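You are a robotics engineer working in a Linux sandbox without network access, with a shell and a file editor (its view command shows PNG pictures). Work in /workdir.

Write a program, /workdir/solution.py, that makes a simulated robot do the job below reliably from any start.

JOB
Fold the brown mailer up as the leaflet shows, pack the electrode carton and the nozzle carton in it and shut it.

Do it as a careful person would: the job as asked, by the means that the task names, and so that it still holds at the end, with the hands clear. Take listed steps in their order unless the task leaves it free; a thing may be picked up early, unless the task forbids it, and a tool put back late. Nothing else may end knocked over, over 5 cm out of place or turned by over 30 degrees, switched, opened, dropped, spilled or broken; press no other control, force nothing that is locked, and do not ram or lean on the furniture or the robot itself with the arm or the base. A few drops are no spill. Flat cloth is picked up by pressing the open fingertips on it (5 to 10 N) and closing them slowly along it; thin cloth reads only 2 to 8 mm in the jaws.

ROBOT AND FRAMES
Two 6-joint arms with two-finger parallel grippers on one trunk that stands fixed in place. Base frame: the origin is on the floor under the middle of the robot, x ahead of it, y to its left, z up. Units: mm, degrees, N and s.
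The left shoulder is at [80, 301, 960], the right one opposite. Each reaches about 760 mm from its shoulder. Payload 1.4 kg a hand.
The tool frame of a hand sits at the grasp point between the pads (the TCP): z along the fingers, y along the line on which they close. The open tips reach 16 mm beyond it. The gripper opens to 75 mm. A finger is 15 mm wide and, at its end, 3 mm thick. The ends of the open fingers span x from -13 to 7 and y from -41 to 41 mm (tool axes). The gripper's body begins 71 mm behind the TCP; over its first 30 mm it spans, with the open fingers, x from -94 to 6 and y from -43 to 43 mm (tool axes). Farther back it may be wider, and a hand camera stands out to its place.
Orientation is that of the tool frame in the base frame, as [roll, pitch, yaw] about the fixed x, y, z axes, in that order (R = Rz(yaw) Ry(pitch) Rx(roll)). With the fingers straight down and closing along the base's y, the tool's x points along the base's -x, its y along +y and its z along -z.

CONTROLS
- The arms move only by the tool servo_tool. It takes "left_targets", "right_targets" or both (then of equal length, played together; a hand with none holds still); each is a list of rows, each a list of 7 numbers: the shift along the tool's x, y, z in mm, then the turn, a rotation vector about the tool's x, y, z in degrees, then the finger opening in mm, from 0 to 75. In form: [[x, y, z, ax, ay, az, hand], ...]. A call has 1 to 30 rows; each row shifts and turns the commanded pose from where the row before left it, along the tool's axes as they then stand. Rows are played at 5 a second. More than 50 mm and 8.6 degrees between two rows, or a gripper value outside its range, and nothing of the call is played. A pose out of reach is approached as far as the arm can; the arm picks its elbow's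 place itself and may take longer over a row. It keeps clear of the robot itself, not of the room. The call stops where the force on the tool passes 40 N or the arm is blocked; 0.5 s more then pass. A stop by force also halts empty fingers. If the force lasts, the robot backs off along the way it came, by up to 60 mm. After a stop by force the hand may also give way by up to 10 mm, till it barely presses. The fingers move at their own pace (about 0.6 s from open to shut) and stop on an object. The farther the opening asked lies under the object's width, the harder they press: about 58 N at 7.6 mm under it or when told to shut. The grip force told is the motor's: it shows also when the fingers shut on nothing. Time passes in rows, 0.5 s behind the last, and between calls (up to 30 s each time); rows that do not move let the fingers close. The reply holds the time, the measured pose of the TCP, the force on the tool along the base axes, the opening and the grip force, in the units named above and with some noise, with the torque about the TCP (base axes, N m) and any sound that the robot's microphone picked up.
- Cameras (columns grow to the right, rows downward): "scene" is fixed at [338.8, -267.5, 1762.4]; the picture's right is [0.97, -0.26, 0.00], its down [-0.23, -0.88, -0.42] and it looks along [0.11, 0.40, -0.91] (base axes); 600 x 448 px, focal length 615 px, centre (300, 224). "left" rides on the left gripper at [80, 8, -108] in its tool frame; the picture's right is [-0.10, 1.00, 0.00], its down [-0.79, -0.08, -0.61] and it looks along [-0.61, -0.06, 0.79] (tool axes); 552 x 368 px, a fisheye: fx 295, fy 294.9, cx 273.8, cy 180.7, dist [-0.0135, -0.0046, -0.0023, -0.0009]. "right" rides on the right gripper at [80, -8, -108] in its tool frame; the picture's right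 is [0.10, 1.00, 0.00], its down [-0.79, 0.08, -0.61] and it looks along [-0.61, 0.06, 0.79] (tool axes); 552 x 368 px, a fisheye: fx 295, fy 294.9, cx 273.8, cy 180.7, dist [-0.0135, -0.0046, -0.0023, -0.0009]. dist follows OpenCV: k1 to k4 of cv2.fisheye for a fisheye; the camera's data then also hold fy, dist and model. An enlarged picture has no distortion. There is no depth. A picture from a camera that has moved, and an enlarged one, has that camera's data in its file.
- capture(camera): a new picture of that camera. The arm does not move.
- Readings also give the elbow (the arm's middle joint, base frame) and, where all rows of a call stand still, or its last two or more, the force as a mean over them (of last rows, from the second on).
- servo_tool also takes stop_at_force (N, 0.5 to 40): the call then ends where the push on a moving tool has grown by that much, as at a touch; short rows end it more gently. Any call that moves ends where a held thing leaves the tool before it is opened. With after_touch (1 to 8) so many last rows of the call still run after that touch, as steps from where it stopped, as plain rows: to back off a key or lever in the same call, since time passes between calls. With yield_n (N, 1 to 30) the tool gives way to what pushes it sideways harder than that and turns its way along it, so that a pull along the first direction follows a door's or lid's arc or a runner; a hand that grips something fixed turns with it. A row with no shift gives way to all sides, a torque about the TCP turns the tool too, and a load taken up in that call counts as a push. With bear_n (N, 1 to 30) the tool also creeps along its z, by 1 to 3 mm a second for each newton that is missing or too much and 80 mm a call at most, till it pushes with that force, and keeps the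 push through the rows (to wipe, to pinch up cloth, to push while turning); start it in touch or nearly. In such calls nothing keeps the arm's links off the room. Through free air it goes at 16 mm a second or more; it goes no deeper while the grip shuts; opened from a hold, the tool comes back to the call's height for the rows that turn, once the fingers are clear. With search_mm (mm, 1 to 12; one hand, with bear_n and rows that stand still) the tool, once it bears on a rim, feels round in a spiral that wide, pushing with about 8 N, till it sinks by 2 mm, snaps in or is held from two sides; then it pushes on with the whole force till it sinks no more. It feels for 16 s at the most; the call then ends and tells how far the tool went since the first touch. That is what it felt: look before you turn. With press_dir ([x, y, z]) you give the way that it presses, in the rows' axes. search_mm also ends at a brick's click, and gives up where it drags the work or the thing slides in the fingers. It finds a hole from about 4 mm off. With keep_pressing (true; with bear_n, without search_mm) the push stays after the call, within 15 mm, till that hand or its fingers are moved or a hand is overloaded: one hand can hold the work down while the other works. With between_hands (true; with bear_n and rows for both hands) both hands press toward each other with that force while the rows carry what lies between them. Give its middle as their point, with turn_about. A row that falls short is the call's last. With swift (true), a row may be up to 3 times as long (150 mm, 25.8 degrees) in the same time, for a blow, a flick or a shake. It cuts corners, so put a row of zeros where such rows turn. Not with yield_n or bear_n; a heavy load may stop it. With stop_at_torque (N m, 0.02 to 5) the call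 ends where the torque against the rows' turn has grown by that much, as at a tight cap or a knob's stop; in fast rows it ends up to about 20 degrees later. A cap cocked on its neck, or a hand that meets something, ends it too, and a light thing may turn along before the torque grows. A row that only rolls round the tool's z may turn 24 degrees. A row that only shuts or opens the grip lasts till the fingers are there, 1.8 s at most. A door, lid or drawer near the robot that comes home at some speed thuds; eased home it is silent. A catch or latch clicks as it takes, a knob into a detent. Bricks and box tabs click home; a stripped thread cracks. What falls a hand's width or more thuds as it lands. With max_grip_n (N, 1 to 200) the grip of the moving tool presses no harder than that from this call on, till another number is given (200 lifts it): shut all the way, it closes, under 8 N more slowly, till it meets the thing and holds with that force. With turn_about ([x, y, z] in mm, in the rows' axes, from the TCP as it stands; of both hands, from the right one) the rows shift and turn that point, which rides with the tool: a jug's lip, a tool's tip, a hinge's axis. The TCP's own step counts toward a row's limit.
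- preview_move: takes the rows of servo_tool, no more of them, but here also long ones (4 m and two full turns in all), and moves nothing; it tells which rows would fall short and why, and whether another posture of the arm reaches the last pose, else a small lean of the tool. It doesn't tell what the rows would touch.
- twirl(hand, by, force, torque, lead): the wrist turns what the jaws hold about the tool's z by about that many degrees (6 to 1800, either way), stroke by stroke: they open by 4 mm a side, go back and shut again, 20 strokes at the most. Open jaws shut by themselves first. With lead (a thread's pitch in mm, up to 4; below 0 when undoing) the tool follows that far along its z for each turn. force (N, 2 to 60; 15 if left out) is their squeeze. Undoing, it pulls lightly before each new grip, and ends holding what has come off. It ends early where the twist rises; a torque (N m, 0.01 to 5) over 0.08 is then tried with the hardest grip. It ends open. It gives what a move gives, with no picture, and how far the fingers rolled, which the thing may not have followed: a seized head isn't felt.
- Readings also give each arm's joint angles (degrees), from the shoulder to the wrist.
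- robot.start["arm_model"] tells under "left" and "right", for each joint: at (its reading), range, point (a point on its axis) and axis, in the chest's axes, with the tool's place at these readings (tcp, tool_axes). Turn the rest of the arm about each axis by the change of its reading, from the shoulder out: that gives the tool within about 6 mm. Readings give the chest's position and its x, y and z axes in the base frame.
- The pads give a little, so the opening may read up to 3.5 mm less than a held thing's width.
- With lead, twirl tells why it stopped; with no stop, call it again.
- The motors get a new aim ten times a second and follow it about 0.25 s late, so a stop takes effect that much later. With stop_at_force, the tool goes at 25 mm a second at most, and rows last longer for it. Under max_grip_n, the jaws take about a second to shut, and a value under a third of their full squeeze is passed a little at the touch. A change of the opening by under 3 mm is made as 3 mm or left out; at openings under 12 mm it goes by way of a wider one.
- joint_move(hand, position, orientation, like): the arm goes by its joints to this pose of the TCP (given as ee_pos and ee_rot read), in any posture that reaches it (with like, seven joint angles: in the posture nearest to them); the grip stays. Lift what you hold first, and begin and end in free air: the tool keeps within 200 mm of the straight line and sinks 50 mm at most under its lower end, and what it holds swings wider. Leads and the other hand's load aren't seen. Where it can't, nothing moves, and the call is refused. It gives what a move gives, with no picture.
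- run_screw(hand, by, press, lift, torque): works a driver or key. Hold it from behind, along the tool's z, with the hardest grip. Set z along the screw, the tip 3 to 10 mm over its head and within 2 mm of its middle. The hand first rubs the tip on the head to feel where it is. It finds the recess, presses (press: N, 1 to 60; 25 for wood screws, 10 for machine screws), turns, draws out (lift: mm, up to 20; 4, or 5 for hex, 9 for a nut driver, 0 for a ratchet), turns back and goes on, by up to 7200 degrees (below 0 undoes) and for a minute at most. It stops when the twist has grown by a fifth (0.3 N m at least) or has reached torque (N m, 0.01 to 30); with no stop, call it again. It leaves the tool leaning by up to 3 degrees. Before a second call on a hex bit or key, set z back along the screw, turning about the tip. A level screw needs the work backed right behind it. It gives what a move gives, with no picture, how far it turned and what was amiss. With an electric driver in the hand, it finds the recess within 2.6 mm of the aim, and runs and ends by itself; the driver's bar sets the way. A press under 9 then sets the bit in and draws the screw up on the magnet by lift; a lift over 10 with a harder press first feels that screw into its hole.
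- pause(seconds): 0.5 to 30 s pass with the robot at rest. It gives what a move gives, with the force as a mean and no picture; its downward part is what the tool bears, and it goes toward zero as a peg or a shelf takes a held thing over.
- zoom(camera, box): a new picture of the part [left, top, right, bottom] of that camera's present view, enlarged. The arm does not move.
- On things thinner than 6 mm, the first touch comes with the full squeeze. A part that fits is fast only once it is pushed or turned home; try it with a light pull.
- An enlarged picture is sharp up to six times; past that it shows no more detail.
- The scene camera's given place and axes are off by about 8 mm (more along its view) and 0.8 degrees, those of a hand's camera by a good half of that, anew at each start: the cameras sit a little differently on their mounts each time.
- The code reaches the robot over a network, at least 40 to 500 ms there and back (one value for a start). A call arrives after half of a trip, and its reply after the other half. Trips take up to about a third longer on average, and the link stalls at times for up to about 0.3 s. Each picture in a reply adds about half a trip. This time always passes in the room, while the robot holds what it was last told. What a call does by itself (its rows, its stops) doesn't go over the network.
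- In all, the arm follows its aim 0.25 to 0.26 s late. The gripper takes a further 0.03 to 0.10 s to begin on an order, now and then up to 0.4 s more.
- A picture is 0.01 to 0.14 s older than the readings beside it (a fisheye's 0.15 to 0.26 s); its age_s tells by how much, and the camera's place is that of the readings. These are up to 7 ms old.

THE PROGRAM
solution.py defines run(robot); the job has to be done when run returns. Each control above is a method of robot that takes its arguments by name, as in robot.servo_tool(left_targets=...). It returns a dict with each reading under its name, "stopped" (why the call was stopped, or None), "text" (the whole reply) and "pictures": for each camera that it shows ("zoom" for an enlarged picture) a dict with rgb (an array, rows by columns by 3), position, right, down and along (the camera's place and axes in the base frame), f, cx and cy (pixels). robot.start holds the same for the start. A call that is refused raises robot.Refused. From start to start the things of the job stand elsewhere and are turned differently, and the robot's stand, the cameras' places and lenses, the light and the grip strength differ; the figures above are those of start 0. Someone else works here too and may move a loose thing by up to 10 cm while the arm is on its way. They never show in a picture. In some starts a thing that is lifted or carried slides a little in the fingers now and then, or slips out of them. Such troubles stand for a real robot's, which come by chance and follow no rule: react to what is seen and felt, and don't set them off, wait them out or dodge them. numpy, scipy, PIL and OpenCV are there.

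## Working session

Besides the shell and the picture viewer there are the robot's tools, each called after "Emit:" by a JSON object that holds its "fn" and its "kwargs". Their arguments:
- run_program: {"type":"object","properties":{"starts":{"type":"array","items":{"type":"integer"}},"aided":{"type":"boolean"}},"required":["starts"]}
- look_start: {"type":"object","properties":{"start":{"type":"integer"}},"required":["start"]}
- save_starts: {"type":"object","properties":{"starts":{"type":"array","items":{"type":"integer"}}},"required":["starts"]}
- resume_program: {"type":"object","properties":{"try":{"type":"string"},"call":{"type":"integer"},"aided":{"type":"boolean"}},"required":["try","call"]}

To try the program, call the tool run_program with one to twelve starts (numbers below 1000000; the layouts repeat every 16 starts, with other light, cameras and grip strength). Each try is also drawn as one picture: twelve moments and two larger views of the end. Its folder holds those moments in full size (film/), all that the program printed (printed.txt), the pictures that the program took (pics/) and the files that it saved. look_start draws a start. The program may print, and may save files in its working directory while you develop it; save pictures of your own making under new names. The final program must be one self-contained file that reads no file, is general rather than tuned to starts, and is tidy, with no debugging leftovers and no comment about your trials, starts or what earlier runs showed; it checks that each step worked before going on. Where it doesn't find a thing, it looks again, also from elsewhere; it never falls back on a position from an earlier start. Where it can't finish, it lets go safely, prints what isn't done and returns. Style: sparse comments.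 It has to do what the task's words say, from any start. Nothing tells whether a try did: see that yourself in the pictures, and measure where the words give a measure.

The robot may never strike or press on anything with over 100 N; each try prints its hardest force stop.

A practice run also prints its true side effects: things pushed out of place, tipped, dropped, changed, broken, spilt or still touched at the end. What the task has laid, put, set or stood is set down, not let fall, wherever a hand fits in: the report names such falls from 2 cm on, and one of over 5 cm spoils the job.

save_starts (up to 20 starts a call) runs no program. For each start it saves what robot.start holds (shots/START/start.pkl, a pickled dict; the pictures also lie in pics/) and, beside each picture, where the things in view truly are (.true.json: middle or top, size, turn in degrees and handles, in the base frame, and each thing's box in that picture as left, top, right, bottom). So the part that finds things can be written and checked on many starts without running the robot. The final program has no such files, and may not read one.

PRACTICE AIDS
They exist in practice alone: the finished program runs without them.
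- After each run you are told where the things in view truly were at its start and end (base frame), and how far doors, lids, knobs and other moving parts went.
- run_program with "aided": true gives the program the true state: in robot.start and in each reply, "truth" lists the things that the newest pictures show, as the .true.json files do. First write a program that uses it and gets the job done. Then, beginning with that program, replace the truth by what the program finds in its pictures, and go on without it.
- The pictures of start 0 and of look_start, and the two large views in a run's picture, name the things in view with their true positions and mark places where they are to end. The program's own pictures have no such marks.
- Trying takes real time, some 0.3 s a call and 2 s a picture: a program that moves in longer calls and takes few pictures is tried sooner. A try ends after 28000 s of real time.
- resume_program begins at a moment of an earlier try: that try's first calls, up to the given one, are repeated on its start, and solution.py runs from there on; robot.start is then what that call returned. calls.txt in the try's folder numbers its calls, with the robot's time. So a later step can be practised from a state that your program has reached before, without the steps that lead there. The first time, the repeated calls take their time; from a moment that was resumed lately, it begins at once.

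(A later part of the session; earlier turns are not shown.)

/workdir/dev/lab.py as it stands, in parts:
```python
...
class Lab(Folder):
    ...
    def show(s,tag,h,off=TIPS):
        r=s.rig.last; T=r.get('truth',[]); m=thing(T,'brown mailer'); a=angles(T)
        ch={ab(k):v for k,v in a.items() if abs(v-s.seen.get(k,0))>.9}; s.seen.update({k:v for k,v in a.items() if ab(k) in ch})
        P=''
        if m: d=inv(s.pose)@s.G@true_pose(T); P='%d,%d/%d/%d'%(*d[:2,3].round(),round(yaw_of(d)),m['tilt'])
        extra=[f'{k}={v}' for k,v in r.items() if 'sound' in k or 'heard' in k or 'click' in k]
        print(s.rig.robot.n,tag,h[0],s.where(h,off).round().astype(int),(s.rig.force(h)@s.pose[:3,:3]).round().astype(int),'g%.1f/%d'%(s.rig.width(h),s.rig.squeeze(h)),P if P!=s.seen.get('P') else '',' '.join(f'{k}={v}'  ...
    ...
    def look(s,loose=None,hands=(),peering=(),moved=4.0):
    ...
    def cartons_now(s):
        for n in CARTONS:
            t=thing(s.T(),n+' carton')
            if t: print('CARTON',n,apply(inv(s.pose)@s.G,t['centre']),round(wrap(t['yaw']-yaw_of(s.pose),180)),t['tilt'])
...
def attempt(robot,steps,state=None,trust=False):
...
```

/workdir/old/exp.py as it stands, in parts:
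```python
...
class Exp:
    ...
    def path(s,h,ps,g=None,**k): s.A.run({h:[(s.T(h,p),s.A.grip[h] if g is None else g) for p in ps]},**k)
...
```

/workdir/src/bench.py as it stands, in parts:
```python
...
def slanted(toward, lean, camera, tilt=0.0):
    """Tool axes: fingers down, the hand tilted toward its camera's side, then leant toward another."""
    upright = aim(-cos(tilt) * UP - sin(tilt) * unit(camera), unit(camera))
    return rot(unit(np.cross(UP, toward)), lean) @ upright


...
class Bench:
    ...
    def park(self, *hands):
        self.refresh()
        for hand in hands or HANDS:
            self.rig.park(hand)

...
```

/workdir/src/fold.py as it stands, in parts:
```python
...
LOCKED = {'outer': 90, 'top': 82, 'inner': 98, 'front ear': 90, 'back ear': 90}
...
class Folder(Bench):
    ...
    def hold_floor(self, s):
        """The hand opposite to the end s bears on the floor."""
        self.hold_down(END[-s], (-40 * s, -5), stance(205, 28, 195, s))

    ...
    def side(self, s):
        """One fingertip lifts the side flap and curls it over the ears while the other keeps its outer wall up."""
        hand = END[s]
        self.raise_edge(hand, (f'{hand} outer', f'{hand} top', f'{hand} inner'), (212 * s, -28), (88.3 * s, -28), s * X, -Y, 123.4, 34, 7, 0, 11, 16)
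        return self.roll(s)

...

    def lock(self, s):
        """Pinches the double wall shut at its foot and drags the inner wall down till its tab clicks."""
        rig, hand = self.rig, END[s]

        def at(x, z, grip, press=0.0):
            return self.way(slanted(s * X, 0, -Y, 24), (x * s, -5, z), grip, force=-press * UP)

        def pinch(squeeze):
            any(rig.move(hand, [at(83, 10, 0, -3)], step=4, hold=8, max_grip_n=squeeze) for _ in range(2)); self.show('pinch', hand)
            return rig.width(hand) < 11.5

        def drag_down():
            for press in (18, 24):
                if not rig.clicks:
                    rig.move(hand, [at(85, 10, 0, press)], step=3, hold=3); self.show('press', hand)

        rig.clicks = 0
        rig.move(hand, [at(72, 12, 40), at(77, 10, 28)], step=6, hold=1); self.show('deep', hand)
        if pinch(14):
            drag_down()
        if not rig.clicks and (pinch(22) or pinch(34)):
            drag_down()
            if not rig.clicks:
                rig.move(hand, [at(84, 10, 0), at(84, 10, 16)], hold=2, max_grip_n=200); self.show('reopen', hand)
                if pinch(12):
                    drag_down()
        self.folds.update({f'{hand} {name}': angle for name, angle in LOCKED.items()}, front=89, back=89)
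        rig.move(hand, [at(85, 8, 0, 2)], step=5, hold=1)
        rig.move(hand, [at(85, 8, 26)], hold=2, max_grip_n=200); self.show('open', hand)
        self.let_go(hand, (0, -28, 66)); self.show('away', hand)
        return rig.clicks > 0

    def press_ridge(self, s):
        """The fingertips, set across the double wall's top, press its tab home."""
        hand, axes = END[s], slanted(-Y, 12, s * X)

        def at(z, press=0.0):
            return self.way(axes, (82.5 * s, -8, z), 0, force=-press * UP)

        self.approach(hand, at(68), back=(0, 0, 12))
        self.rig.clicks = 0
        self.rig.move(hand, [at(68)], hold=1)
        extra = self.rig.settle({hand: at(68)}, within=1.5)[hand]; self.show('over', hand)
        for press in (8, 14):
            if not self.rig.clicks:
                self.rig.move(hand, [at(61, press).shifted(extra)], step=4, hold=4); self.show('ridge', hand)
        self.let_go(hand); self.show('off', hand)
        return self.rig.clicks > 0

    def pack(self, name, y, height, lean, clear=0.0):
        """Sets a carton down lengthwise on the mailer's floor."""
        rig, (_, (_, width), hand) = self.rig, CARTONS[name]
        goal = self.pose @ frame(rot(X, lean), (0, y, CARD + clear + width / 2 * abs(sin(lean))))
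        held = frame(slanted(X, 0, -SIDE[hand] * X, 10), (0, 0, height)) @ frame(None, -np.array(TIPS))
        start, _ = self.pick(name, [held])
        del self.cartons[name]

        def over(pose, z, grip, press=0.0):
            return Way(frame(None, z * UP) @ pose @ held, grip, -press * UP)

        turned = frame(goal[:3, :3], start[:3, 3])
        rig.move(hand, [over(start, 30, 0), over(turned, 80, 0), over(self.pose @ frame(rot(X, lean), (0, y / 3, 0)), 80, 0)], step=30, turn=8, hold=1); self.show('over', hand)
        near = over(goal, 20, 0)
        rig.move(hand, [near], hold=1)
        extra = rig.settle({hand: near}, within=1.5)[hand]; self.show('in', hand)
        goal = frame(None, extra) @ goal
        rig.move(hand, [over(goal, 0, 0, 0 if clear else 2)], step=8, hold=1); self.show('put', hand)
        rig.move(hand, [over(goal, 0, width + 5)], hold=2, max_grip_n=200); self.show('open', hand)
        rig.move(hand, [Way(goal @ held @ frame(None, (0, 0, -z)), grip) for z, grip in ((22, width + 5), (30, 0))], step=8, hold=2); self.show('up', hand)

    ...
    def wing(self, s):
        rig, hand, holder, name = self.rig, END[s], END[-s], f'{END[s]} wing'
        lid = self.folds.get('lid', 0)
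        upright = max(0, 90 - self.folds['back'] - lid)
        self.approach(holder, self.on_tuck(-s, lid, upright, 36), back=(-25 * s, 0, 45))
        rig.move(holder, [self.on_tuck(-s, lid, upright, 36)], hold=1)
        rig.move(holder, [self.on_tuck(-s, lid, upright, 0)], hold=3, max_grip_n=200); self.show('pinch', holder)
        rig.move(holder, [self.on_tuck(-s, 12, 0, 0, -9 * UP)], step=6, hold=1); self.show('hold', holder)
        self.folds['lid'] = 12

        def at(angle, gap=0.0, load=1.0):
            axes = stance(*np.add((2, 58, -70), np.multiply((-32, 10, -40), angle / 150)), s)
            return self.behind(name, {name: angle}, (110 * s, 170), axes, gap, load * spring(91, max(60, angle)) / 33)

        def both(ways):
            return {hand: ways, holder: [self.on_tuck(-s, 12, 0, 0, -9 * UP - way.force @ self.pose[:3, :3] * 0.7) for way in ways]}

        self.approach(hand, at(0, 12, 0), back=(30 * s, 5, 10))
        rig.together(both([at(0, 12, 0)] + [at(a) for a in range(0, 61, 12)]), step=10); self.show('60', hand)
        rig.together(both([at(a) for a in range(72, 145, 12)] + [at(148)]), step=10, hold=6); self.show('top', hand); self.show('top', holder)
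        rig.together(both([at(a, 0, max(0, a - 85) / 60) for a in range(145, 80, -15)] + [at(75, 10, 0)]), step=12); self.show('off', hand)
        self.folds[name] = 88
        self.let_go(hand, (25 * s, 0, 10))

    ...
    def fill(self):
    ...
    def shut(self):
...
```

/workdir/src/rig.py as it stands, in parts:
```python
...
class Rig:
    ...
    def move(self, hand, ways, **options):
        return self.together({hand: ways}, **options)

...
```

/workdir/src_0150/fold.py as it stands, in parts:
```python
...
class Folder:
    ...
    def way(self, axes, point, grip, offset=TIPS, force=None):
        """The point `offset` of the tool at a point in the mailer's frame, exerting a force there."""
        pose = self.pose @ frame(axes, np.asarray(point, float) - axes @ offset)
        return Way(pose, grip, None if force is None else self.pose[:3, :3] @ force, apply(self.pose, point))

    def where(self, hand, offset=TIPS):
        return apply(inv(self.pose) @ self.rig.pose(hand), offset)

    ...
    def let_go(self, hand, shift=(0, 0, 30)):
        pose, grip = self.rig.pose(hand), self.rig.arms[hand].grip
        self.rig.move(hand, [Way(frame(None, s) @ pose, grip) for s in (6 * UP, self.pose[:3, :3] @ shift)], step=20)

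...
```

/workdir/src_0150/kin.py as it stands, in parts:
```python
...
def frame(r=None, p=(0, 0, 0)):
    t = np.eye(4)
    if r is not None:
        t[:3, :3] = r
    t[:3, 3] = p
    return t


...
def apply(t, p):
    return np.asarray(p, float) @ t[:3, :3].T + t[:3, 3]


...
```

```bash
cd /workdir; echo "#### 33"; sed -n '/== sides/,/== fill/p' runs/076_start33/log.txt | cut -c1-150; echo "#### 37"; sed -n '/== fill/,$p' runs/076_start37/log.txt | cut -c1-150 | head -40
```

```text
#### 33
== sides 203
edge at 0.0
205 down l [-218  -28    1] [-1 -2 10] g59.9/0 1,1/-1/0 
206 edge l [-207  -28    2] [-10   1   6] g61.0/4  
207 up l [-172  -27   69] [-1  0 -1] g60.2/0 1,2/0/0 Ltop=3.8 Linner=-1.6
208 off l [-218  -27   37] [ 1  0 -1] g60.2/0  
210 LOOK raise_edge sup 0.82/390 err -1.2,-0.2/0.3 Linner=-2(+2) Ltop=4(-4) Louter=0 t 426
edge at 2.2
212 down l [-219  -28    1] [-1  2 10] g59.9/0 1,0/0/0 
213 edge l [-206  -28    2] [-10  -1   3] g61.0/4  
214 up l [-179  -29   68] [-2  0 -1] g60.2/0  Linner=14.0 Ltop=30.1 Louter=14.5
215 off l [-220  -26   36] [1 2 0] g60.2/0  Linner=0.6 Ltop=11.3 Louter=-0.0
217 LOOK raise_edge sup 0.87/414 err -0.7,0.2/0.4 Linner=1(+4) Ltop=11(-6) Louter=-0 t 438
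edge at 14.9
219 in l [-197   -8    3] [-2  1 -1] g0.0/39  Linner=2.1 Ltop=13.7 Louter=1.9
221 rolled l [-70  -6  34] [-3 -2  3] g37.8/1  Linner=65.3 Ltop=70.2 Louter=90.4 Lfe=89.9 Lbe=89.9
222 deep l [-77  -3  15] [0 0 2] g28.3/0 0,0/0/0 Linner=88.7 back=81.3
223 pinch l [-84  -3  15] [-1  0 -1] g8.7/32  Linner=111.1 Ltop=68.9
224 press l [-87  -6  10] [-2 -3 27] g8.7/33  
225 press l [-90  -9   7] [-1 -2 28] g8.7/32  
226 pinch l [-84  -3  15] [-2 -1 -3] g8.7/33 0,1/0/0 
227 press l [-88  -4  11] [-1 -4 26] g8.7/32  Ltop=69.9
228 press l [-89  -9   6] [-2 -3 27] g8.7/32  Linner=109.9
229 reopen l [-83  -3  14] [1 1 0] g15.7/0  Louter=89.5 Linner=106.7 Ltop=66.0
230 pinch l [-85  -3  15] [-2 -1 -3] g8.7/18  Linner=112.6 Ltop=67.3
231 press l [-86  -5  10] [-1 -2 23] g9.0/18  Linner=111.0 Ltop=69.0
232 press l [-88  -8   5] [-1 -1 24] g9.0/19  Linner=109.0 Ltop=71.1
234 open l [-83  -3  10] [ 1  0 -1] g25.8/0  Linner=104.7 Ltop=63.1
235 away l [-84 -31  79] [ 1  4 -1] g25.8/0  Linner=67.1 Lfe=84.3 Ltop=40.8 Louter=53.0 Lbe=87.2
241 LOOK sides sup 0.71/594 err -0.7,-0.7/0.5 Lfe=84(+6) Linner=67(+31) t 502
245 over l [-82  -7  69] [0 1 1] g0.0/39 1,1/0/0 Linner=72.8 Ltop=42.5 Louter=50.5
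246 ridge l [-80  -8  62] [ 1 -3 15] g0.0/40  Linner=78.9 Ltop=39.7 Lfe=87.3 Louter=54.7 Lbe=97.5
247 ridge l [-76  -8  60] [ 2 -4 20] g0.0/40  Linner=81.7 Ltop=36.8 Lfe=96.1 Louter=58.5 Lbe=106.9 back=82.9
248 off l [-78  -7  94] [ 1 -1 -2] g0.0/39  Linner=66.8 Ltop=38.5 Lfe=84.2 Lbe=87.3 Louter=51.3
CLICK False
251 hold l [-45 -15   1] [-5 -3 28] g0.0/40 -2,2/-2/0 Louter=36.2 Linner=74.1 Ltop=42.9
252 hold l [-44 -13   3] [-4 -4 23] g0.0/40  
edge at 0.0
254 down r [219 -25   2] [ 0 -1 16] g59.9/0  
255 edge r [204 -24   3] [9 0 0] g60.8/4  
256 up r [172 -25  68] [ 1 -1  0] g59.9/0  Rtop=3.4 Rinner=-1.6
257 off r [220 -27  35] [ 0 -3  0] g59.9/0  
259 LOOK raise_edge sup 0.80/387 err -0.1,-0.1/0.4 Rinner=-2 Lbe=87(+4) Louter=36(+35) Rtop=3(-4) Linner=74(-7) Ltop=43(+33) Router=0 t 544
edge at 8.2
261 down r [218 -25   2] [ 0  0 11] g59.9/0 0,0/0/0 
262 edge r [206 -25   3] [10 -4  5] g60.8/4 0,0/-1/0 
263 up r [179 -26  68] [3 0 0] g60.2/1 0,1/-1/0 Rinner=14.5 Rtop=31.7 Router=13.0
264 off r [220 -27  37] [ 0  2 -1] g59.9/0 0,1/0/0 Rinner=0.7 Rtop=12.4 Router=-0.0
266 LOOK raise_edge sup 0.79/369 err -0.4,0.1/0.3 Rinner=1(+2) front=84(-5) Rtop=12(-6) Router=-0 t 556
edge at 18.6
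268 in r [196  -7   3] [1 0 0] g0.0/40 0,0/0/0 Rinner=2.0 Rtop=14.5 Router=1.7
270 rolled r [69 -5 34] [ 3 -1  3] g39.2/0  Rinner=42.4 Rtop=90.6 Router=90.4 Rfe=90.0 Rbe=90.0
271 deep r [76 -2 14] [-1  0  3] g28.3/0  Rinner=67.8 back=83.9
272 pinch r [80 -1 15] [0 0 0] g21.6/8  Rinner=80.7 Router=88.9 Rtop=85.1
273 pinch r [84 -2 15] [ 1 -1  1] g8.7/23 1,0/0/0 Router=89.9 Rinner=109.8 Rtop=70.3
274 press r [87 -4  9] [ 1 -4 26] g9.0/24 1,0/-1/0 Rinner=95.1 Rtop=85.4 front=88.2 back=88.1 heard=click
276 open r [85 -4 10] [ 0 -1  0] g25.8/0  
277 away r [ 86 -31  78] [ 0  1 -1] g25.8/0  
283 LOOK sides sup 0.86/699 err -0.3,-0.8/0.6 Rtop=85(-7) t 600
== fill 283
#### 37
== fill 280
283 SPOT electrode left True -0.2,0.1/-1
285 SPOT electrode left True -2.3,-1.9/-1
286 at l [-423  104    7] [ 0 -1  2] g63.8/0 0,-1/1/0 
287 grip l [-423  105    7] [0 0 0] g37.7/25  
288 over l [-3 -1 86] [-2 -2 -1] g37.7/24 172,-53/-7/0 
290 in l [ 0  1 33] [ 0  2 -1] g37.7/25 188,-67/-8/10 Lwing=-1.5 back=89.2 lid=-5.0
291 put l [-1  0 12] [-2 -1  2] g37.7/25 187,-67/-9/12 
292 open l [ 1  2 13] [-1 -1  0] g42.6/0 184,-57/-16/0 lid=-3.1
293 up l [-5 -3 41] [ 2  2 -1] g0.0/38  
294 nudged l [ 0 35 20] [0 2 0] g38.6/0 184,-57/-17/0 
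299 LOOK fill sup 0.01/11 err -184.7,-11.1/14.5 OVERRIDE front=89(-8) t 703
302 SPOT nozzle right True -3.8,-4.5/-2
303 at r [175 130  10] [0 1 2] g63.8/0 0,0/0/0 
304 grip r [175 130  10] [ 0 -1  1] g35.4/25  
305 over r [ 1  5 88] [-2  1  0] g35.4/25 -167,-61/-22/0 Rwing=1.1 lid=5.4 back=90.7 front=89.4
307 in r [-1 24 44] [ 1 -2 -1] g35.4/25 -176,-59/-27/0 Rwing=-0.1 Rtop=95.0 Rinner=84.3 lid=29.5 Linner=90.1
308 put r [ 1 24 23] [-1  1  0] g35.4/24  
309 open r [ 0 25 24] [ 1 -1  0] g40.6/0  
310 up r [ 5 19 52] [-1  2 -1] g0.0/34  
315 LOOK fill sup 0.02/23 err 133.3,128.1/27.1 OVERRIDE Rtop=95(-15) Rinner=84(+14) lid=30(-24) back=90(+9) t 739
CARTON electrode [-147.   -13.9    8. ] 39 0
CARTON nozzle [118.2 155.8   8. ] 27 0
== shut 315
319 pinch l [-35  -5 165] [0 0 2] g2.0/51 9,16/0/0 tuck=-5.5 Lwing=0.5 lid=35.9 Ltop=89.2 Louter=89.5
320 hold l [-35  30 171] [ 1 -3  4] g2.0/51 9,18/0/17 tuck=-13.2 lid=44.3
TURNED right 3.0
TURNED right 6.0
TURNED right 6.0
TURNED right 6.0
322 60 r [ 90  24 125] [0 5 1] g0.0/39 9,17/-1/2 Rwing=4.6 tuck=-31.5 lid=40.1
TURNED right 6.0
TURNED right 6.0
TURNED right 3.0
TURNED right 1.5
323 top r [ 50  31 127] [5 3 4] g0.0/39 3,22/0/1 tuck=-38.1 Rwing=1.5 lid=43.6
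323 top l [-37   2 161] [-2 -5  0] g2.0/51  
TURNED right 3.0
TURNED right 6.0
TURNED right 9.0
```

```bash
cd /workdir; for s in 28 32 37 41; do echo "#### $s"; sed -n '/== sides/,/== fill/p' runs/076_start$s/log.txt | grep " up \|rolled\|deep\|pinch\|press\|reopen\|CLICK" | cut -c1-130; done
```

```text
#### 28
219 up l [-177  -28   67] [-3 -1  0] g59.8/1  Linner=12.3 Ltop=35.8 Louter=13.3
226 rolled l [-69  -7  33] [-1 -2  2] g40.8/0  Linner=45.7 Ltop=87.0 Lfe=89.8 Louter=90.3 Lbe=89.8 back=83.0
227 deep l [-70  -5  16] [-1 -1  2] g39.1/0  Linner=58.5 Ltop=89.5
228 pinch l [-80  -4  12] [-1 -2  2] g24.1/8  Linner=76.7 Ltop=86.9
229 pinch l [-85  -4  12] [-2 -1  3] g8.8/22  Linner=111.1 Ltop=68.9
230 press l [-87  -7   7] [-1 -3 25] g8.8/22 0,3/0/0 Linner=103.6 Ltop=76.7
231 press l [-90 -10   3] [-1 -3 27] g8.8/22  Linner=96.9 Ltop=83.6 front=87.7 back=87.4 heard=click
248 up r [181 -26  67] [ 2  1 -1] g59.8/0  Rinner=14.3 Rtop=27.2 Router=15.0
255 rolled r [69 -5 32] [ 3 -2  3] g40.6/0  Rinner=33.3 Rtop=99.1 Router=90.4 Rfe=89.9 Rbe=89.9
256 deep r [77 -2 14] [-1  0  2] g28.2/1 0,1/0/0 Rinner=59.2
257 pinch r [79 -1 15] [-1  1  0] g23.4/9  Rinner=72.3 Router=88.9 Rtop=90.9
258 pinch r [81 -2 15] [0 0 1] g15.8/14 1,1/-1/0 Rinner=97.0 Rtop=74.5
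259 pinch r [84 -2 15] [0 1 2] g8.7/33  Router=90.0 Rinner=109.8 Rtop=70.3
260 press r [88 -5 10] [ 0 -3 26] g8.7/32  Rinner=108.1 Rtop=72.1
261 press r [89 -7  6] [ 0 -5 27] g8.7/33  Rinner=106.4 Rtop=73.8
262 reopen r [85 -3 12] [ 0 -1  1] g16.3/0  Rinner=103.2 Rtop=75.9
263 pinch r [84 -3 13] [ 2 -1  0] g8.8/23  Rtop=77.1
264 press r [87 -5  8] [-1 -3 22] g8.8/23 1,2/-1/0 Rinner=101.1 Rtop=79.2
265 press r [89 -8  5] [ 1 -2 27] g8.8/23  Rinner=98.5 Rtop=81.9 heard=click
#### 32
245 up l [-179  -28   66] [-3  1 -1] g59.5/0  Linner=12.5 Ltop=33.5 Louter=13.7
252 rolled l [-69  -6  31] [-2 -2  4] g39.4/1 0,0/1/0 Linner=42.7 Ltop=92.1 Louter=90.4 Lfe=90.0 Lbe=90.1
253 deep l [-77  -2  11] [ 0 -1  7] g26.9/8  Linner=68.7 back=84.5
254 pinch l [-80  -1  12] [ 0 -1  4] g22.1/8  Linner=83.5 Ltop=82.4
255 pinch l [-84  -3  12] [-1 -1  3] g8.6/32 0,1/0/0 Linner=108.0 Ltop=72.2
256 press l [-88  -4   8] [-1 -3 26] g8.6/32  Linner=105.3 Ltop=75.0
257 press l [-90  -8   2] [-1 -2 27] g8.6/33  Linner=101.6 Ltop=78.8
258 reopen l [-85  -3  11] [-1 -2  1] g15.7/0  Linner=99.7 front=88.3 back=88.3 heard=click
259 pinch l [-85  -4  11] [-1 -1 -2] g8.6/30  Ltop=80.2
276 up r [176 -28  68] [2 0 0] g60.2/0  Rinner=12.8 Rtop=35.8 Router=13.4
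283 rolled r [68 -6 33] [0 0 2] g40.6/1  Rinner=33.0 Rtop=99.0 Router=90.3 Rfe=89.9 Rbe=89.9
284 deep r [76 -3 13] [ 1 -1 10] g27.7/9  Rinner=62.0 Rtop=97.0
285 pinch r [78 -2 14] [ 1 -1  3] g24.3/10 0,1/0/0 Rinner=72.4 Rtop=90.4
286 pinch r [84 -3 14] [ 2 -1  4] g8.6/19  Rinner=111.1 Rtop=68.9
287 press r [86 -4  6] [ 2 -2 22] g9.0/21  Rinner=98.9 Rtop=81.6 heard=click
#### 37
234 up l [-181  -28   68] [-3  0 -1] g60.0/1  Linner=14.9 Ltop=31.9 Louter=12.5
241 rolled l [-70  -3  35] [-5 -2  4] g38.0/1  Linner=54.9 Ltop=79.8 Louter=90.4 Lfe=90.0 Lbe=90.0 back=82.1
242 deep l [-77  -1  14] [-1  0  2] g26.4/1  Linner=77.0 Ltop=84.7
243 pinch l [-85  -1  14] [-2 -1  1] g9.0/12  Linner=111.1 Ltop=68.9
244 press l [-87  -3   6] [ 0  0 15] g9.0/11  Linner=100.4 Ltop=80.0 back=83.0 heard=click
260 up r [181 -28  67] [3 0 0] g60.3/1 0,0/0/0 Rinner=13.7 Rtop=28.5 Router=15.3
267 rolled r [69 -6 32] [ 3 -1  2] g39.7/2 0,0/0/0 Rinner=32.8 Rtop=99.3 Router=90.2 Rfe=89.7 Rbe=89.7
268 deep r [77 -3 12] [ 3 -3  8] g27.8/9 0,0/1/0 Rinner=61.5 Rtop=97.9
269 pinch r [79 -2 13] [-2  1  1] g24.6/8  Rinner=70.9 Router=89.0 Rtop=91.9
270 pinch r [85 -3 13] [ 1 -1  3] g9.0/18  Router=90.0 Rinner=108.8 Rtop=71.3
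271 press r [88 -4  7] [ 0 -2 23] g9.0/18  Rinner=98.4 Rtop=82.0 heard=click
#### 41
184 up l [-172  -29   69] [ 0 -1  0] g60.4/0  Ltop=5.7 Linner=-1.6
191 rolled l [-69  -7  34] [-3 -1  4] g40.1/0 1,1/0/0 Linner=43.6 Ltop=88.1 Louter=90.4 Lfe=90.0 Lbe=90.0
192 deep l [-76  -3  14] [ 0 -1  3] g28.1/0  Linner=70.2 Ltop=89.2 back=83.5
193 pinch l [-80  -3  13] [1 1 1] g21.5/9  Linner=84.4 Ltop=81.7
194 pinch l [-84  -4  13] [-1  0  1] g8.7/20  Linner=110.8 Ltop=69.2
195 press l [-86  -6   9] [-1 -2 24] g8.9/21  Linner=102.5 Ltop=77.9
196 press l [-89  -9   5] [-1 -2 26] g8.9/20  Linner=96.6 Ltop=83.8 front=87.9 back=87.8 heard=click
212 up r [173 -30  66] [ 0  2 -1] g60.0/0 0,1/-1/0 Rtop=7.5 Rinner=-1.6
219 rolled r [68 -6 33] [ 3 -1  3] g40.3/0 1,1/-1/0 Rinner=32.2 Rtop=99.1 Router=90.4 Rfe=90.0 Rbe=90.0
220 deep r [77 -2 13] [ 0 -1  8] g27.4/8  Rinner=61.1 Rtop=98.0
221 pinch r [79 -2 13] [-1  0  7] g24.9/9  Rinner=68.7 Router=89.0 Rtop=93.4
222 pinch r [82 -2 14] [ 2 -2  6] g13.7/14  Router=90.4 Rinner=104.9 Rtop=69.5
223 pinch r [84 -2 13] [ 3 -3  5] g8.7/29  Rinner=110.5
224 press r [88 -6  7] [ 0 -4 27] g8.7/29  Rinner=107.9 Rtop=72.3
225 press r [90 -8  4] [ 1 -3 30] g8.7/30  Rinner=105.1 Rtop=75.2 back=88.7
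226 reopen r [84 -3 10] [ 1 -2  1] g15.6/0  Rinner=102.9 Rtop=76.2
227 pinch r [85 -3 10] [-1  2  1] g8.9/21  Rinner=101.7 Rtop=78.6
228 press r [86 -6  6] [ 1 -2 24] g8.9/21 1,1/0/0 Rinner=99.8 Rtop=80.7 heard=click
```

```bash
cd /workdir; cat > solution.py <<'EOF'
import sys; sys.path.insert(0,'/workdir/dev')
from lab import *
def exp(J):
    rig=J.rig; s=-1; hand=END[s]
    def at(x, z, grip, press=0.0, y=-5):
        return J.way(slanted(s * X, 0, -Y, 24), (x * s, y, z), grip, force=-press * UP)
    rig.clicks=0
    rig.move(hand,[at(80,12,24),at(82,12,20),at(83,12,16),at(84,12,12.5),at(84,12,7.2,-3)],step=4,hold=2); J.show('pinch',hand)
    for g,presses in ((7.2,(14,20,26)),(6.0,(20,28,34)),(5,(28,34))):
        if g!=7.2:
            rig.move(hand,[at(84,10,rig.arms[hand].grip)],hold=1); rig.move(hand,[at(84,14,11.5)],hold=1);  J.show('re',hand); rig.move(hand,[at(84,14,g)],hold=2); J.show('pinch',hand)
        for p in presses:
            rig.move(hand,[at(85,12,g,p)],step=3,hold=2); J.show('press',hand)
            if rig.clicks: return
def run(robot): attempt(robot,exp,state=(76,33,222))
EOF
```

```text
(no output)
```

Emit:
{"fn": "resume_program", "kwargs": {"try": "076_start33", "call": 222, "aided": true}}

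```text
start 33: the program ran to its end; ended at 484 s after 15 calls; force stops 1, the hardest at 41 N; side effects: sp box is still touched; sp box left side is still touched; sp box left inner is still touched; picture: runs/077_start33/film.png
truly, at the start (base frame, mm): brown mailer middle [435.0, -82.0, 741.0], turned -62.0 degrees; electrode carton middle [583.0, 248.0, 748.0], turned 35.0 degrees; brown mailer inside top [439.0, -80.0, 743.0], turned -62.0 degrees; nozzle carton middle [577.0, -315.0, 748.0], turned -31.0 degrees; brown mailer left inner wall middle [350.0, 80.0, 741.0], turned to -0.0 degrees (shut 90.0, open 0.0); brown mailer left wall top middle [365.0, 51.0, 741.0], turned to -0.0 degrees (shut 90.0, open 0.0); brown mailer left outer wall middle [380.0, 22.0, 741.0], turned to -0.0 degrees (shut 90.0, open 0.0); brown mailer left front ear middle [315.0, -24.0, 741.0], turned to -0.0 degrees (shut 90.0, open 0.0); brown mailer left back ear middle [456.0, 50.0, 741.0], turned to 0.0 degrees (shut 90.0, open 0.0); brown mailer left lid wing middle [532.0, 80.0, 741.0], turned to 0.0 degrees (shut 90.0, open 0.0); brown mailer front wall middle [364.0, -120.0, 741.0], turned to 0.0 degrees (shut 90.0, open 0.0); brown mailer back wall middle [507.0, -45.0, 741.0], turned to -0.0 degrees (shut 90.0, open 0.0); brown mailer lid middle [577.0, -8.0, 741.0], turned to -0.0 degrees (shut 90.0, open 0.0); brown mailer right front ear middle [415.0, -214.0, 741.0], turned to -0.0 degrees (shut 90.0, open 0.0); brown mailer tuck flap middle [644.0, 28.0, 741.0], turned to -0.0 degrees (shut 90.0, open 0.0); brown mailer right outer wall middle [490.0, -187.0, 741.0], turned to -0.0 degrees (shut 90.0, open 0.0)
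truly, at the end (base frame, mm): brown mailer middle [389.0, -2.0, 741.0], turned -91.0 degrees; electrode carton middle [397.0, 383.0, 748.0], turned 0.0 degrees; brown mailer inside top [393.0, -2.0, 743.0], turned -91.0 degrees; nozzle carton middle [387.0, -388.0, 748.0], turned -1.0 degrees; brown mailer left outer wall middle [390.0, 87.0, 771.0], turned to 90.0 degrees (shut 90.0, open 0.0); brown mailer left inner wall middle [390.0, 80.0, 774.0], turned to 110.7 degrees (shut 90.0, open 0.0); brown mailer left front ear middle [358.0, 84.0, 772.0], turned to 89.5 degrees (shut 90.0, open 0.0); brown mailer left wall top middle [390.0, 83.0, 802.0], turned to 69.4 degrees (shut 90.0, open 0.0); brown mailer left back ear middle [423.0, 83.0, 773.0], turned to 89.5 degrees (shut 90.0, open 0.0); brown mailer right front ear middle [356.0, -89.0, 772.0], turned to 83.3 degrees (shut 90.0, open 0.0); brown mailer right back ear middle [422.0, -89.0, 773.0], turned to 84.6 degrees (shut 90.0, open 0.0); brown mailer right outer wall middle [388.0, -120.0, 742.0], turned to 0.8 degrees (shut 90.0, open 0.0); brown mailer front wall middle [334.0, -1.0, 771.0], turned to 83.7 degrees (shut 90.0, open 0.0); brown mailer back wall middle [445.0, -2.0, 771.0], turned to 81.6 degrees (shut 90.0, open 0.0); brown mailer right wall top middle [388.0, -152.0, 742.0], turned to -0.0 degrees (shut 90.0, open 0.0); brown mailer left lid wing middle [459.0, 96.0, 849.0], turned to 0.2 degrees (shut 90.0, open 0.0)
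truly, parts that move: brown mailer left inner wall turns from 90 (shut) to 0 (open) degrees: -0 at the start, -1.6 to 113.1 on the way, 110.7 at the end; brown mailer left wall top turns from 90 (shut) to 0 (open) degrees: -0 at the start, -0 to 73.2 on the way, 69.4 at the end; brown mailer left outer wall turns from 90 (shut) to 0 (open) degrees: -0 at the start, -0 to 90.4 on the way, 90 at the end; brown mailer left front ear turns from 90 (shut) to 0 (open) degrees: -0 at the start, -71.3 to 147.6 on the way, 89.5 at the end; brown mailer left back ear turns from 90 (shut) to 0 (open) degrees: 0 at the start, -72.3 to 152.7 on the way, 89.5 at the end; brown mailer left lid wing turns from 90 (shut) to 0 (open) degrees: 0 at the start, 0 to 0.2 on the way, 0.2 at the end; brown mailer front wall turns from 90 (shut) to 0 (open) degrees: 0 at the start, 0 to 158.9 on the way, 83.7 at the end; brown mailer back wall turns from 90 (shut) to 0 (open) degrees: -0 at the start, -0 to 159.2 on the way, 81.6 at the end
step:237/484s
```

```bash
cd /workdir; cat runs/077_start33/log.txt
```

```text
== <function exp at 0x7ff0b7c3ba60> 222
223 pinch l [-86  -3  16] [2 2 0] g9.0/10 0,0/0/0 Linner=111.4 Ltop=68.6 back=81.4
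224 press l [-85  -5  12] [-1  0 14] g9.0/10  
225 press l [-87  -6   8] [ 1  0 14] g9.0/11  Linner=110.3 Ltop=69.8
226 press l [-87  -7   4] [ 2  2 14] g9.0/11  
228 re l [-84  -5  17] [ 1  1 -3] g11.5/0  Linner=111.6 Ltop=65.6
229 pinch l [-85  -5  17] [-1  0  0] g8.7/19  Linner=113.1 Ltop=66.9
230 press l [-87  -7  10] [-1 -3 24] g9.0/20  Linner=111.3 Ltop=68.7
231 press l [-90  -9   5] [ 0 -1 25] g9.0/20  Linner=109.2 Ltop=70.9
232 press l [-90 -11   1] [ 0  1 24] g9.0/20  Linner=107.1 Ltop=73.2
234 re l [-86  -5  16] [ 1  1 -2] g11.2/1 -1,0/0/0 Linner=111.5 Ltop=66.1
235 pinch l [-86  -5  16] [0 1 0] g8.7/35  Linner=113.0 Ltop=67.0
236 press l [-90 -12   6] [-2 -3 32] g8.7/35  Linner=112.0 Ltop=68.0
INTERRUPTED stopped in row 5 (left hand): the force on the tool passed its limit at 41 N (the readings are from after the stop); the commanded pose is now the measured one []
237 press l [-88  -5  13] [-1 -2 18] g8.7/35  Linner=110.7 Ltop=69.4
```

```bash
cd /workdir; python3 - <<'EOF'
p='src/fold.py'; s=open(p).read()
a=s.index("    def lock(self, s):"); b=s.index("    def press_ridge(")
s=s[:a]+'''    def lock(self, s):
        """Pinches the double wall shut and slides down it, which drags the inner wall along till its tab clicks."""
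        rig, hand = self.rig, END[s]

        def at(x, z, grip, press=0.0):
            return self.way(slanted(s * X, 0, -Y, 24), (x * s, -5, z), grip, force=-press * UP)

        def slide(top):
            for z in range(top, 4, -4):
                if not rig.clicks:
                    rig.move(hand, [at(85, z, 6, 24)], step=2.5, hold=1); self.show('press', hand)

        rig.clicks = 0
        rig.move(hand, [at(72, 12, 40), at(77, 12, 28)], step=6, hold=1); self.show('deep', hand)
        rig.move(hand, [at(80, 13, 24), at(82, 13, 20), at(83, 14, 16), at(84, 14, 12.5), at(84, 14, 6, -3)], step=4, hold=2); self.show('pinch', hand)
        slide(13)
        for _ in range(3):
            if not rig.clicks:
                rig.move(hand, [at(85, 6, 6)] + [at(85, 6, 12)] * 2 + [at(84, 36, 12)] * 2 + [at(84, 36, 6)], step=8, hold=2); self.show('again', hand)
                slide(33)
        self.folds.update({f'{hand} {name}': angle for name, angle in LOCKED.items()}, front=89, back=89)
        rig.move(hand, [at(85, self.where(hand)[2] + 3, rig.arms[hand].grip, 2)], step=5, hold=1)
        rig.move(hand, [at(85, self.where(hand)[2] + 1, 26)], hold=2); self.show('open', hand)
        self.let_go(hand, (0, -28, 66)); self.show('away', hand)
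        return rig.clicks > 0

'''+s[b:]
s=s.replace("[at(148)]), step=10, hold=6); self.show('top', hand); self.show('top', holder)","[at(148)]), step=10, hold=18); self.show('top', hand); self.show('top', holder)")
s=s.replace("""        turned = frame(goal[:3, :3], start[:3, 3])
        rig.move(hand, [over(start, 30, 0), over(turned, 80, 0), over(""","""        turned = self.pose @ frame(rot(X, lean), (apply(inv(self.pose), start[:3, 3])[0], 0, 0))
        rig.move(hand, [over(start, 30, 0), over(turned, 80, 0), over(""")
open(p,'w').write(s)
EOF
cat > solution.py <<'EOF'
import sys; sys.path.insert(0,'/workdir/dev')
from lab import *
def exp(J):
    s=-1; print(J.lock(s)); J.park(END[s]); J.let_go(END[-s], (-30 * s, 0, 70)); J.park(END[-s])
    J.look({f'{END[s]} {name}': 8 for name in ('outer', 'top', 'inner')}, peering=(END[-s],))
    s=1; J.hold_floor(s); print(J.side(s)); J.park(END[s]); J.let_go(END[-s], (-30 * s, 0, 70)); J.park(END[-s])
    J.look({f'{END[s]} {name}': 8 for name in ('outer', 'top', 'inner')}, peering=(END[-s],))
    J.fill(); J.cartons_now(); J.shut()
def run(robot): attempt(robot,exp,state=(76,33,221))
EOF
```

```text
(no output)
```

Emit:
{"fn": "resume_program", "kwargs": {"try": "076_start33", "call": 221, "aided": true}}

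```text
start 33: the program ran to its end; ended at 817 s after 161 calls; force stops 0; side effects: none; picture: runs/078_start33/film.png
truly, at the start (base frame, mm): brown mailer middle [435.0, -82.0, 741.0], turned -62.0 degrees; electrode carton middle [583.0, 248.0, 748.0], turned 35.0 degrees; brown mailer inside top [439.0, -80.0, 743.0], turned -62.0 degrees; nozzle carton middle [577.0, -315.0, 748.0], turned -31.0 degrees; brown mailer left inner wall middle [350.0, 80.0, 741.0], turned to -0.0 degrees (shut 90.0, open 0.0); brown mailer left wall top middle [365.0, 51.0, 741.0], turned to -0.0 degrees (shut 90.0, open 0.0); brown mailer left outer wall middle [380.0, 22.0, 741.0], turned to -0.0 degrees (shut 90.0, open 0.0); brown mailer left front ear middle [315.0, -24.0, 741.0], turned to -0.0 degrees (shut 90.0, open 0.0); brown mailer left back ear middle [456.0, 50.0, 741.0], turned to 0.0 degrees (shut 90.0, open 0.0); brown mailer left lid wing middle [532.0, 80.0, 741.0], turned to 0.0 degrees (shut 90.0, open 0.0); brown mailer front wall middle [364.0, -120.0, 741.0], turned to 0.0 degrees (shut 90.0, open 0.0); brown mailer back wall middle [507.0, -45.0, 741.0], turned to -0.0 degrees (shut 90.0, open 0.0); brown mailer lid middle [577.0, -8.0, 741.0], turned to -0.0 degrees (shut 90.0, open 0.0); brown mailer right front ear middle [415.0, -214.0, 741.0], turned to -0.0 degrees (shut 90.0, open 0.0); brown mailer tuck flap middle [644.0, 28.0, 741.0], turned to -0.0 degrees (shut 90.0, open 0.0); brown mailer right outer wall middle [490.0, -187.0, 741.0], turned to -0.0 degrees (shut 90.0, open 0.0)
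truly, at the end (base frame, mm): brown mailer middle [394.0, -3.0, 741.0], turned -89.0 degrees; electrode carton middle [370.0, -2.0, 751.0], turned -90.0 degrees; brown mailer inside top [398.0, -3.0, 743.0], turned -89.0 degrees; nozzle carton middle [419.0, -4.0, 751.0], turned 92.0 degrees
truly, parts that move: brown mailer left inner wall turns from 90 (shut) to 0 (open) degrees: -0 at the start, -1.6 to 115.9 on the way, 97.4 at the end; brown mailer left wall top turns from 90 (shut) to 0 (open) degrees: -0 at the start, -0 to 83.7 on the way, 81.8 at the end; brown mailer left outer wall turns from 90 (shut) to 0 (open) degrees: -0 at the start, -0 to 90.4 on the way, 89.6 at the end; brown mailer left front ear turns from 90 (shut) to 0 (open) degrees: -0 at the start, -71.3 to 147.6 on the way, 89.4 at the end; brown mailer left back ear turns from 90 (shut) to 0 (open) degrees: 0 at the start, -72.3 to 152.7 on the way, 89.5 at the end; brown mailer left lid wing turns from 90 (shut) to 0 (open) degrees: 0 at the start, 0 to 161.2 on the way, 92.5 at the end; brown mailer front wall turns from 90 (shut) to 0 (open) degrees: 0 at the start, 0 to 158.9 on the way, 89.2 at the end; brown mailer back wall turns from 90 (shut) to 0 (open) degrees: -0 at the start, -0 to 159.2 on the way, 91.2 at the end
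step:382/817s
```

```bash
cd /workdir; grep -v "^{\|bend r" runs/078_start33/log.txt | cut -c1-150
```

```text
== <function exp at 0x7f85bfa3fa60> 221
222 deep l [-77  -3  16] [1 2 1] g28.3/0 0,0/0/0 Linner=88.2 Louter=90.2 Lfe=89.7 Ltop=70.6 Lbe=89.7 back=81.3
223 pinch l [-85  -3  17] [ 1  0 -2] g9.0/18  Linner=111.4 Ltop=68.6
224 press l [-88  -8   9] [-1 -1 23] g9.0/19  Linner=109.7 Ltop=70.3
225 press l [-88  -8   5] [-1  0 22] g9.0/19  Linner=108.7 Ltop=71.4
226 press l [-89  -8   1] [ 1 -2 24] g9.0/18  Linner=107.5 Ltop=72.7
227 again l [-86  -6  37] [ 1  2 -4] g8.7/21  Ltop=63.8 Linner=115.9
228 press l [-90 -11  29] [-1 -4 26] g9.0/22 0,1/0/0 Ltop=70.6 Linner=109.5
229 press l [-90 -12  25] [-2 -1 27] g9.0/23  Ltop=72.3 Linner=107.8
230 press l [-90 -11  21] [-1 -3 27] g9.0/23  Linner=106.8 Ltop=73.4
231 press l [-90 -11  18] [-1 -4 28] g9.0/23  Linner=105.2 Ltop=75.0
232 press l [-90 -10  14] [-1 -3 28] g9.0/24  Linner=103.6 Ltop=76.7
233 press l [-90 -10  10] [-2 -2 27] g9.0/23  Linner=101.9 Ltop=78.5
234 press l [-90 -10   5] [-1 -2 27] g9.0/23  Linner=100.3 Ltop=80.1 back=82.2 heard=click
236 open l [-86  -5  16] [ 1  2 -1] g25.8/0  Linner=96.9 Ltop=82.3 front=88.3 back=88.1
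237 away l [-87 -32  84] [ 0  1 -1] g25.8/0  
True
243 LOOK exp sup 0.91/722 err -0.4,-0.6/0.5 Ltop=82(-7) t 496
245 hold l [-47 -13   1] [-3 -5 28] g0.0/39 -1,1/-1/0 
246 hold l [-45 -12   4] [-3 -3 21] g0.0/39  
edge at 0.0
248 down r [219 -24   2] [ 0 -1 13] g59.9/0 -1,1/0/0 
249 edge r [205 -24   3] [9 0 6] g60.8/4  
250 up r [170 -26  68] [ 1 -1 -1] g59.9/0  Rtop=5.3 Rinner=-1.6
251 off r [219 -27  35] [-2  2 -1] g59.9/0  
253 LOOK raise_edge sup 0.82/376 err 0.3,-2.5/0.9 Rinner=-2 Rtop=5(-8) Router=0(+5) t 517
edge at 3.8
255 down r [218 -24   2] [ 0 -2 14] g59.9/0 0,3/-1/0 
256 edge r [206 -24   3] [10 -3  6] g60.8/3  
257 up r [178 -25  68] [3 0 0] g60.2/0  Rinner=13.4 Rtop=29.5 Router=15.8
258 off r [220 -27  35] [ 1 -3  1] g59.9/0  Rinner=0.8 Rtop=11.1 Router=1.4
260 LOOK raise_edge sup 0.81/379 err -0.7,-0.5/0.2 Rinner=1 Rtop=11(-4) Router=1(+2) t 530
edge at 20.2
262 in r [198  -6   3] [1 0 0] g0.0/39 1,1/0/0 Rtop=12.2 Router=2.7
264 rolled r [68 -5 33] [1 1 3] g40.9/0  Rinner=31.9 Rtop=99.0 Router=90.4 Rfe=89.9 Rbe=89.9
265 deep r [76 -1 14] [-1  1  3] g28.3/0  Rinner=59.2
266 pinch r [84 -1 16] [ 1 -1 -4] g8.7/24  Rinner=111.0 Rtop=69.0
267 press r [90 -6  7] [ 0 -3 25] g9.0/25  Rinner=99.4 Rtop=81.0 heard=click
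269 open r [87 -3 13] [ 0  0 -2] g25.8/0  Rinner=97.7
270 away r [ 87 -30  78] [ 0  0 -1] g25.8/0  
True
276 LOOK exp sup 0.84/640 err -0.2,-1.8/0.4 Linner=97(+5) Rtop=82(-4) t 570
279 SPOT electrode left True -5.6,2.6/-0
280 at l [-386   -2    4] [0 0 1] g64.1/0 0,2/0/0 lid=-2.8
281 grip l [-387   -2    3] [0 0 0] g37.8/25  
282 over l [-2 -3 91] [-2 -2 -1] g37.8/25  
284 in l [-1  1 33] [-1 -3 -1] g37.8/25  
285 put l [-2  1 12] [ 0 -1  2] g37.8/24  back=89.0
286 open l [ 1  4 13] [-2 -2  1] g42.6/0 0,1/0/0 
287 up l [-4 -1 41] [ 1  1 -1] g0.0/40  
288 nudged l [-1 30 19] [ 1  2 -1] g39.5/0 2,6/1/0 lid=-1.4
293 LOOK fill sup 0.81/598 err -0.5,-1.9/0.7 Rtop=82(-4) t 610
296 SPOT nozzle right True 1.2,-2.4/-1
297 at r [387  -9   8] [-1 -2  1] g64.4/0 0,2/-1/0 
298 grip r [388  -9   8] [0 0 0] g35.6/24  
299 over r [ 0  6 87] [ 4 -3 -1] g35.6/24  
300 in r [ 1 23 43] [0 0 0] g35.6/24 1,2/-1/0 
301 put r [ 0 24 25] [-1  0  0] g35.6/24  
302 open r [ 0 25 25] [ 1 -1  1] g40.6/0 0,0/0/0 
303 up r [ 5 17 52] [-2  2 -1] g0.0/33  
308 LOOK fill sup 0.89/690 err -0.4,-0.8/0.4 Rinner=98(+8) Rbe=89(-4) t 644
CARTON electrode [ -0.8 -23.9  11. ] -1 0
CARTON nozzle [ 2.2 26.1 11. ] 1 0
312 pinch l [-34  56 179] [-1 -3  0] g2.2/51 0,1/0/0 tuck=2.3 front=89.2
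313 hold l [-34  33 176] [-2 -1 14] g2.2/51  lid=9.0
315 60 r [ 99  18 113] [ 3  4 -2] g0.0/36 0,1/-1/0 Rwing=57.2 tuck=0.7 lid=10.5
316 top r [ 52  24 119] [ 1 -2  1] g0.0/35 1,2/0/0 Rwing=154.0 lid=11.4
316 top l [-32  29 175] [-5 -1 16] g2.2/51  
317 off r [101  16 113] [ 0 -2  1] g0.0/36  Rwing=88.1
320 open l [-33  46 180] [0 0 0] g34.2/0 2,2/0/0 lid=3.7
326 LOOK shut sup 0.88/732 err -0.3,-1.6/0.2 Rwing=88 lid=4 tuck=1 Ltop=82(-4) t 689
330 pinch r [ 34  47 176] [0 2 1] g2.2/51 0,2/0/0 lid=2.8
331 hold r [ 35  34 172] [ 0  0 14] g2.2/52  lid=9.4
333 60 l [-100   21  116] [-1  4 -1] g0.0/39  Lwing=55.4
334 top l [-52  26 122] [-1 -2  0] g0.0/39  Lwing=161.2 tuck=-0.4 lid=11.1
334 top r [ 33  30 172] [ 3  0 15] g2.2/52  
335 off l [-100   18  116] [ 1 -1  2] g0.0/39 0,2/-1/0 Lwing=92.6
342 wall l [-41 -52  46] [-5 -2 12] g2.5/52 -1,2/0/0 tuck=0.9 front=90.2 lid=-2.5
347 back r [ 33  52 170] [ 2 -1  0] g2.2/51  tuck=59.3 lid=-4.2
352 open r [ 33  29 168] [0 0 0] g34.2/0 0,1/0/0 tuck=50.4 lid=4.0 back=89.8
357 LOOK shut sup 0.85/716 err -0.6,-0.8/0.3 Rfe=89(-5) tuck=50(-3) lid=4(+2) Lwing=92 t 761
362 half r [ -1 -23 120] [ 1 -1  1] g59.6/0 0,1/-1/0 back=91.3 tuck=56.4 lid=48.7
362 half l [ 0 59 45] [ 0  3 -1] g0.0/35  
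363 curl r [  0 -23 109] [ 1 -2  1] g54.0/1  tuck=72.5 lid=51.5
364 curl r [  0 -22 105] [-1 -1  2] g51.2/1 0,1/0/0 tuck=83.3 lid=53.5
365 curl r [  1 -19 103] [ 2 -6  2] g44.5/1 0,2/0/0 tuck=97.4
366 curl r [  0 -16 101] [-2 -2  3] g40.9/1 0,3/0/0 tuck=108.5 lid=55.1
367 enter r [  0 -19  92] [-2 -1  2] g38.1/1  tuck=111.3 lid=61.4
368 enter r [  0 -23  85] [-1 -1  1] g38.1/0  lid=65.3
369 enter r [  0 -24  80] [-1 -1  3] g38.1/1  tuck=110.3 lid=68.6
370 enter r [ -1 -25  79] [ 0 -3  3] g38.1/0  
371 free r [  0 -47  69] [1 2 2] g75.0/0 0,1/0/0 tuck=102.1 lid=73.5
372 down r [  1 -54  58] [-2  3  1] g75.0/0  tuck=93.5 front=89.3 lid=85.9
373 down r [  2 -56  50] [ 2 -3 11] g75.0/0  tuck=88.0 lid=91.5 Rwing=89.0
374 down r [  3 -57  50] [ 4 -4 18] g75.0/0  
375 off r [  3 -57  50] [ 4 -4 18] g75.0/0  
376 off r [  4 -66 104] [ 0  0 -1] g75.0/0  
381 LOOK shut sup 0.81/597 err 0.3,-2.4/0.2 lid=92(+3) tuck=88(-6) t 813
```

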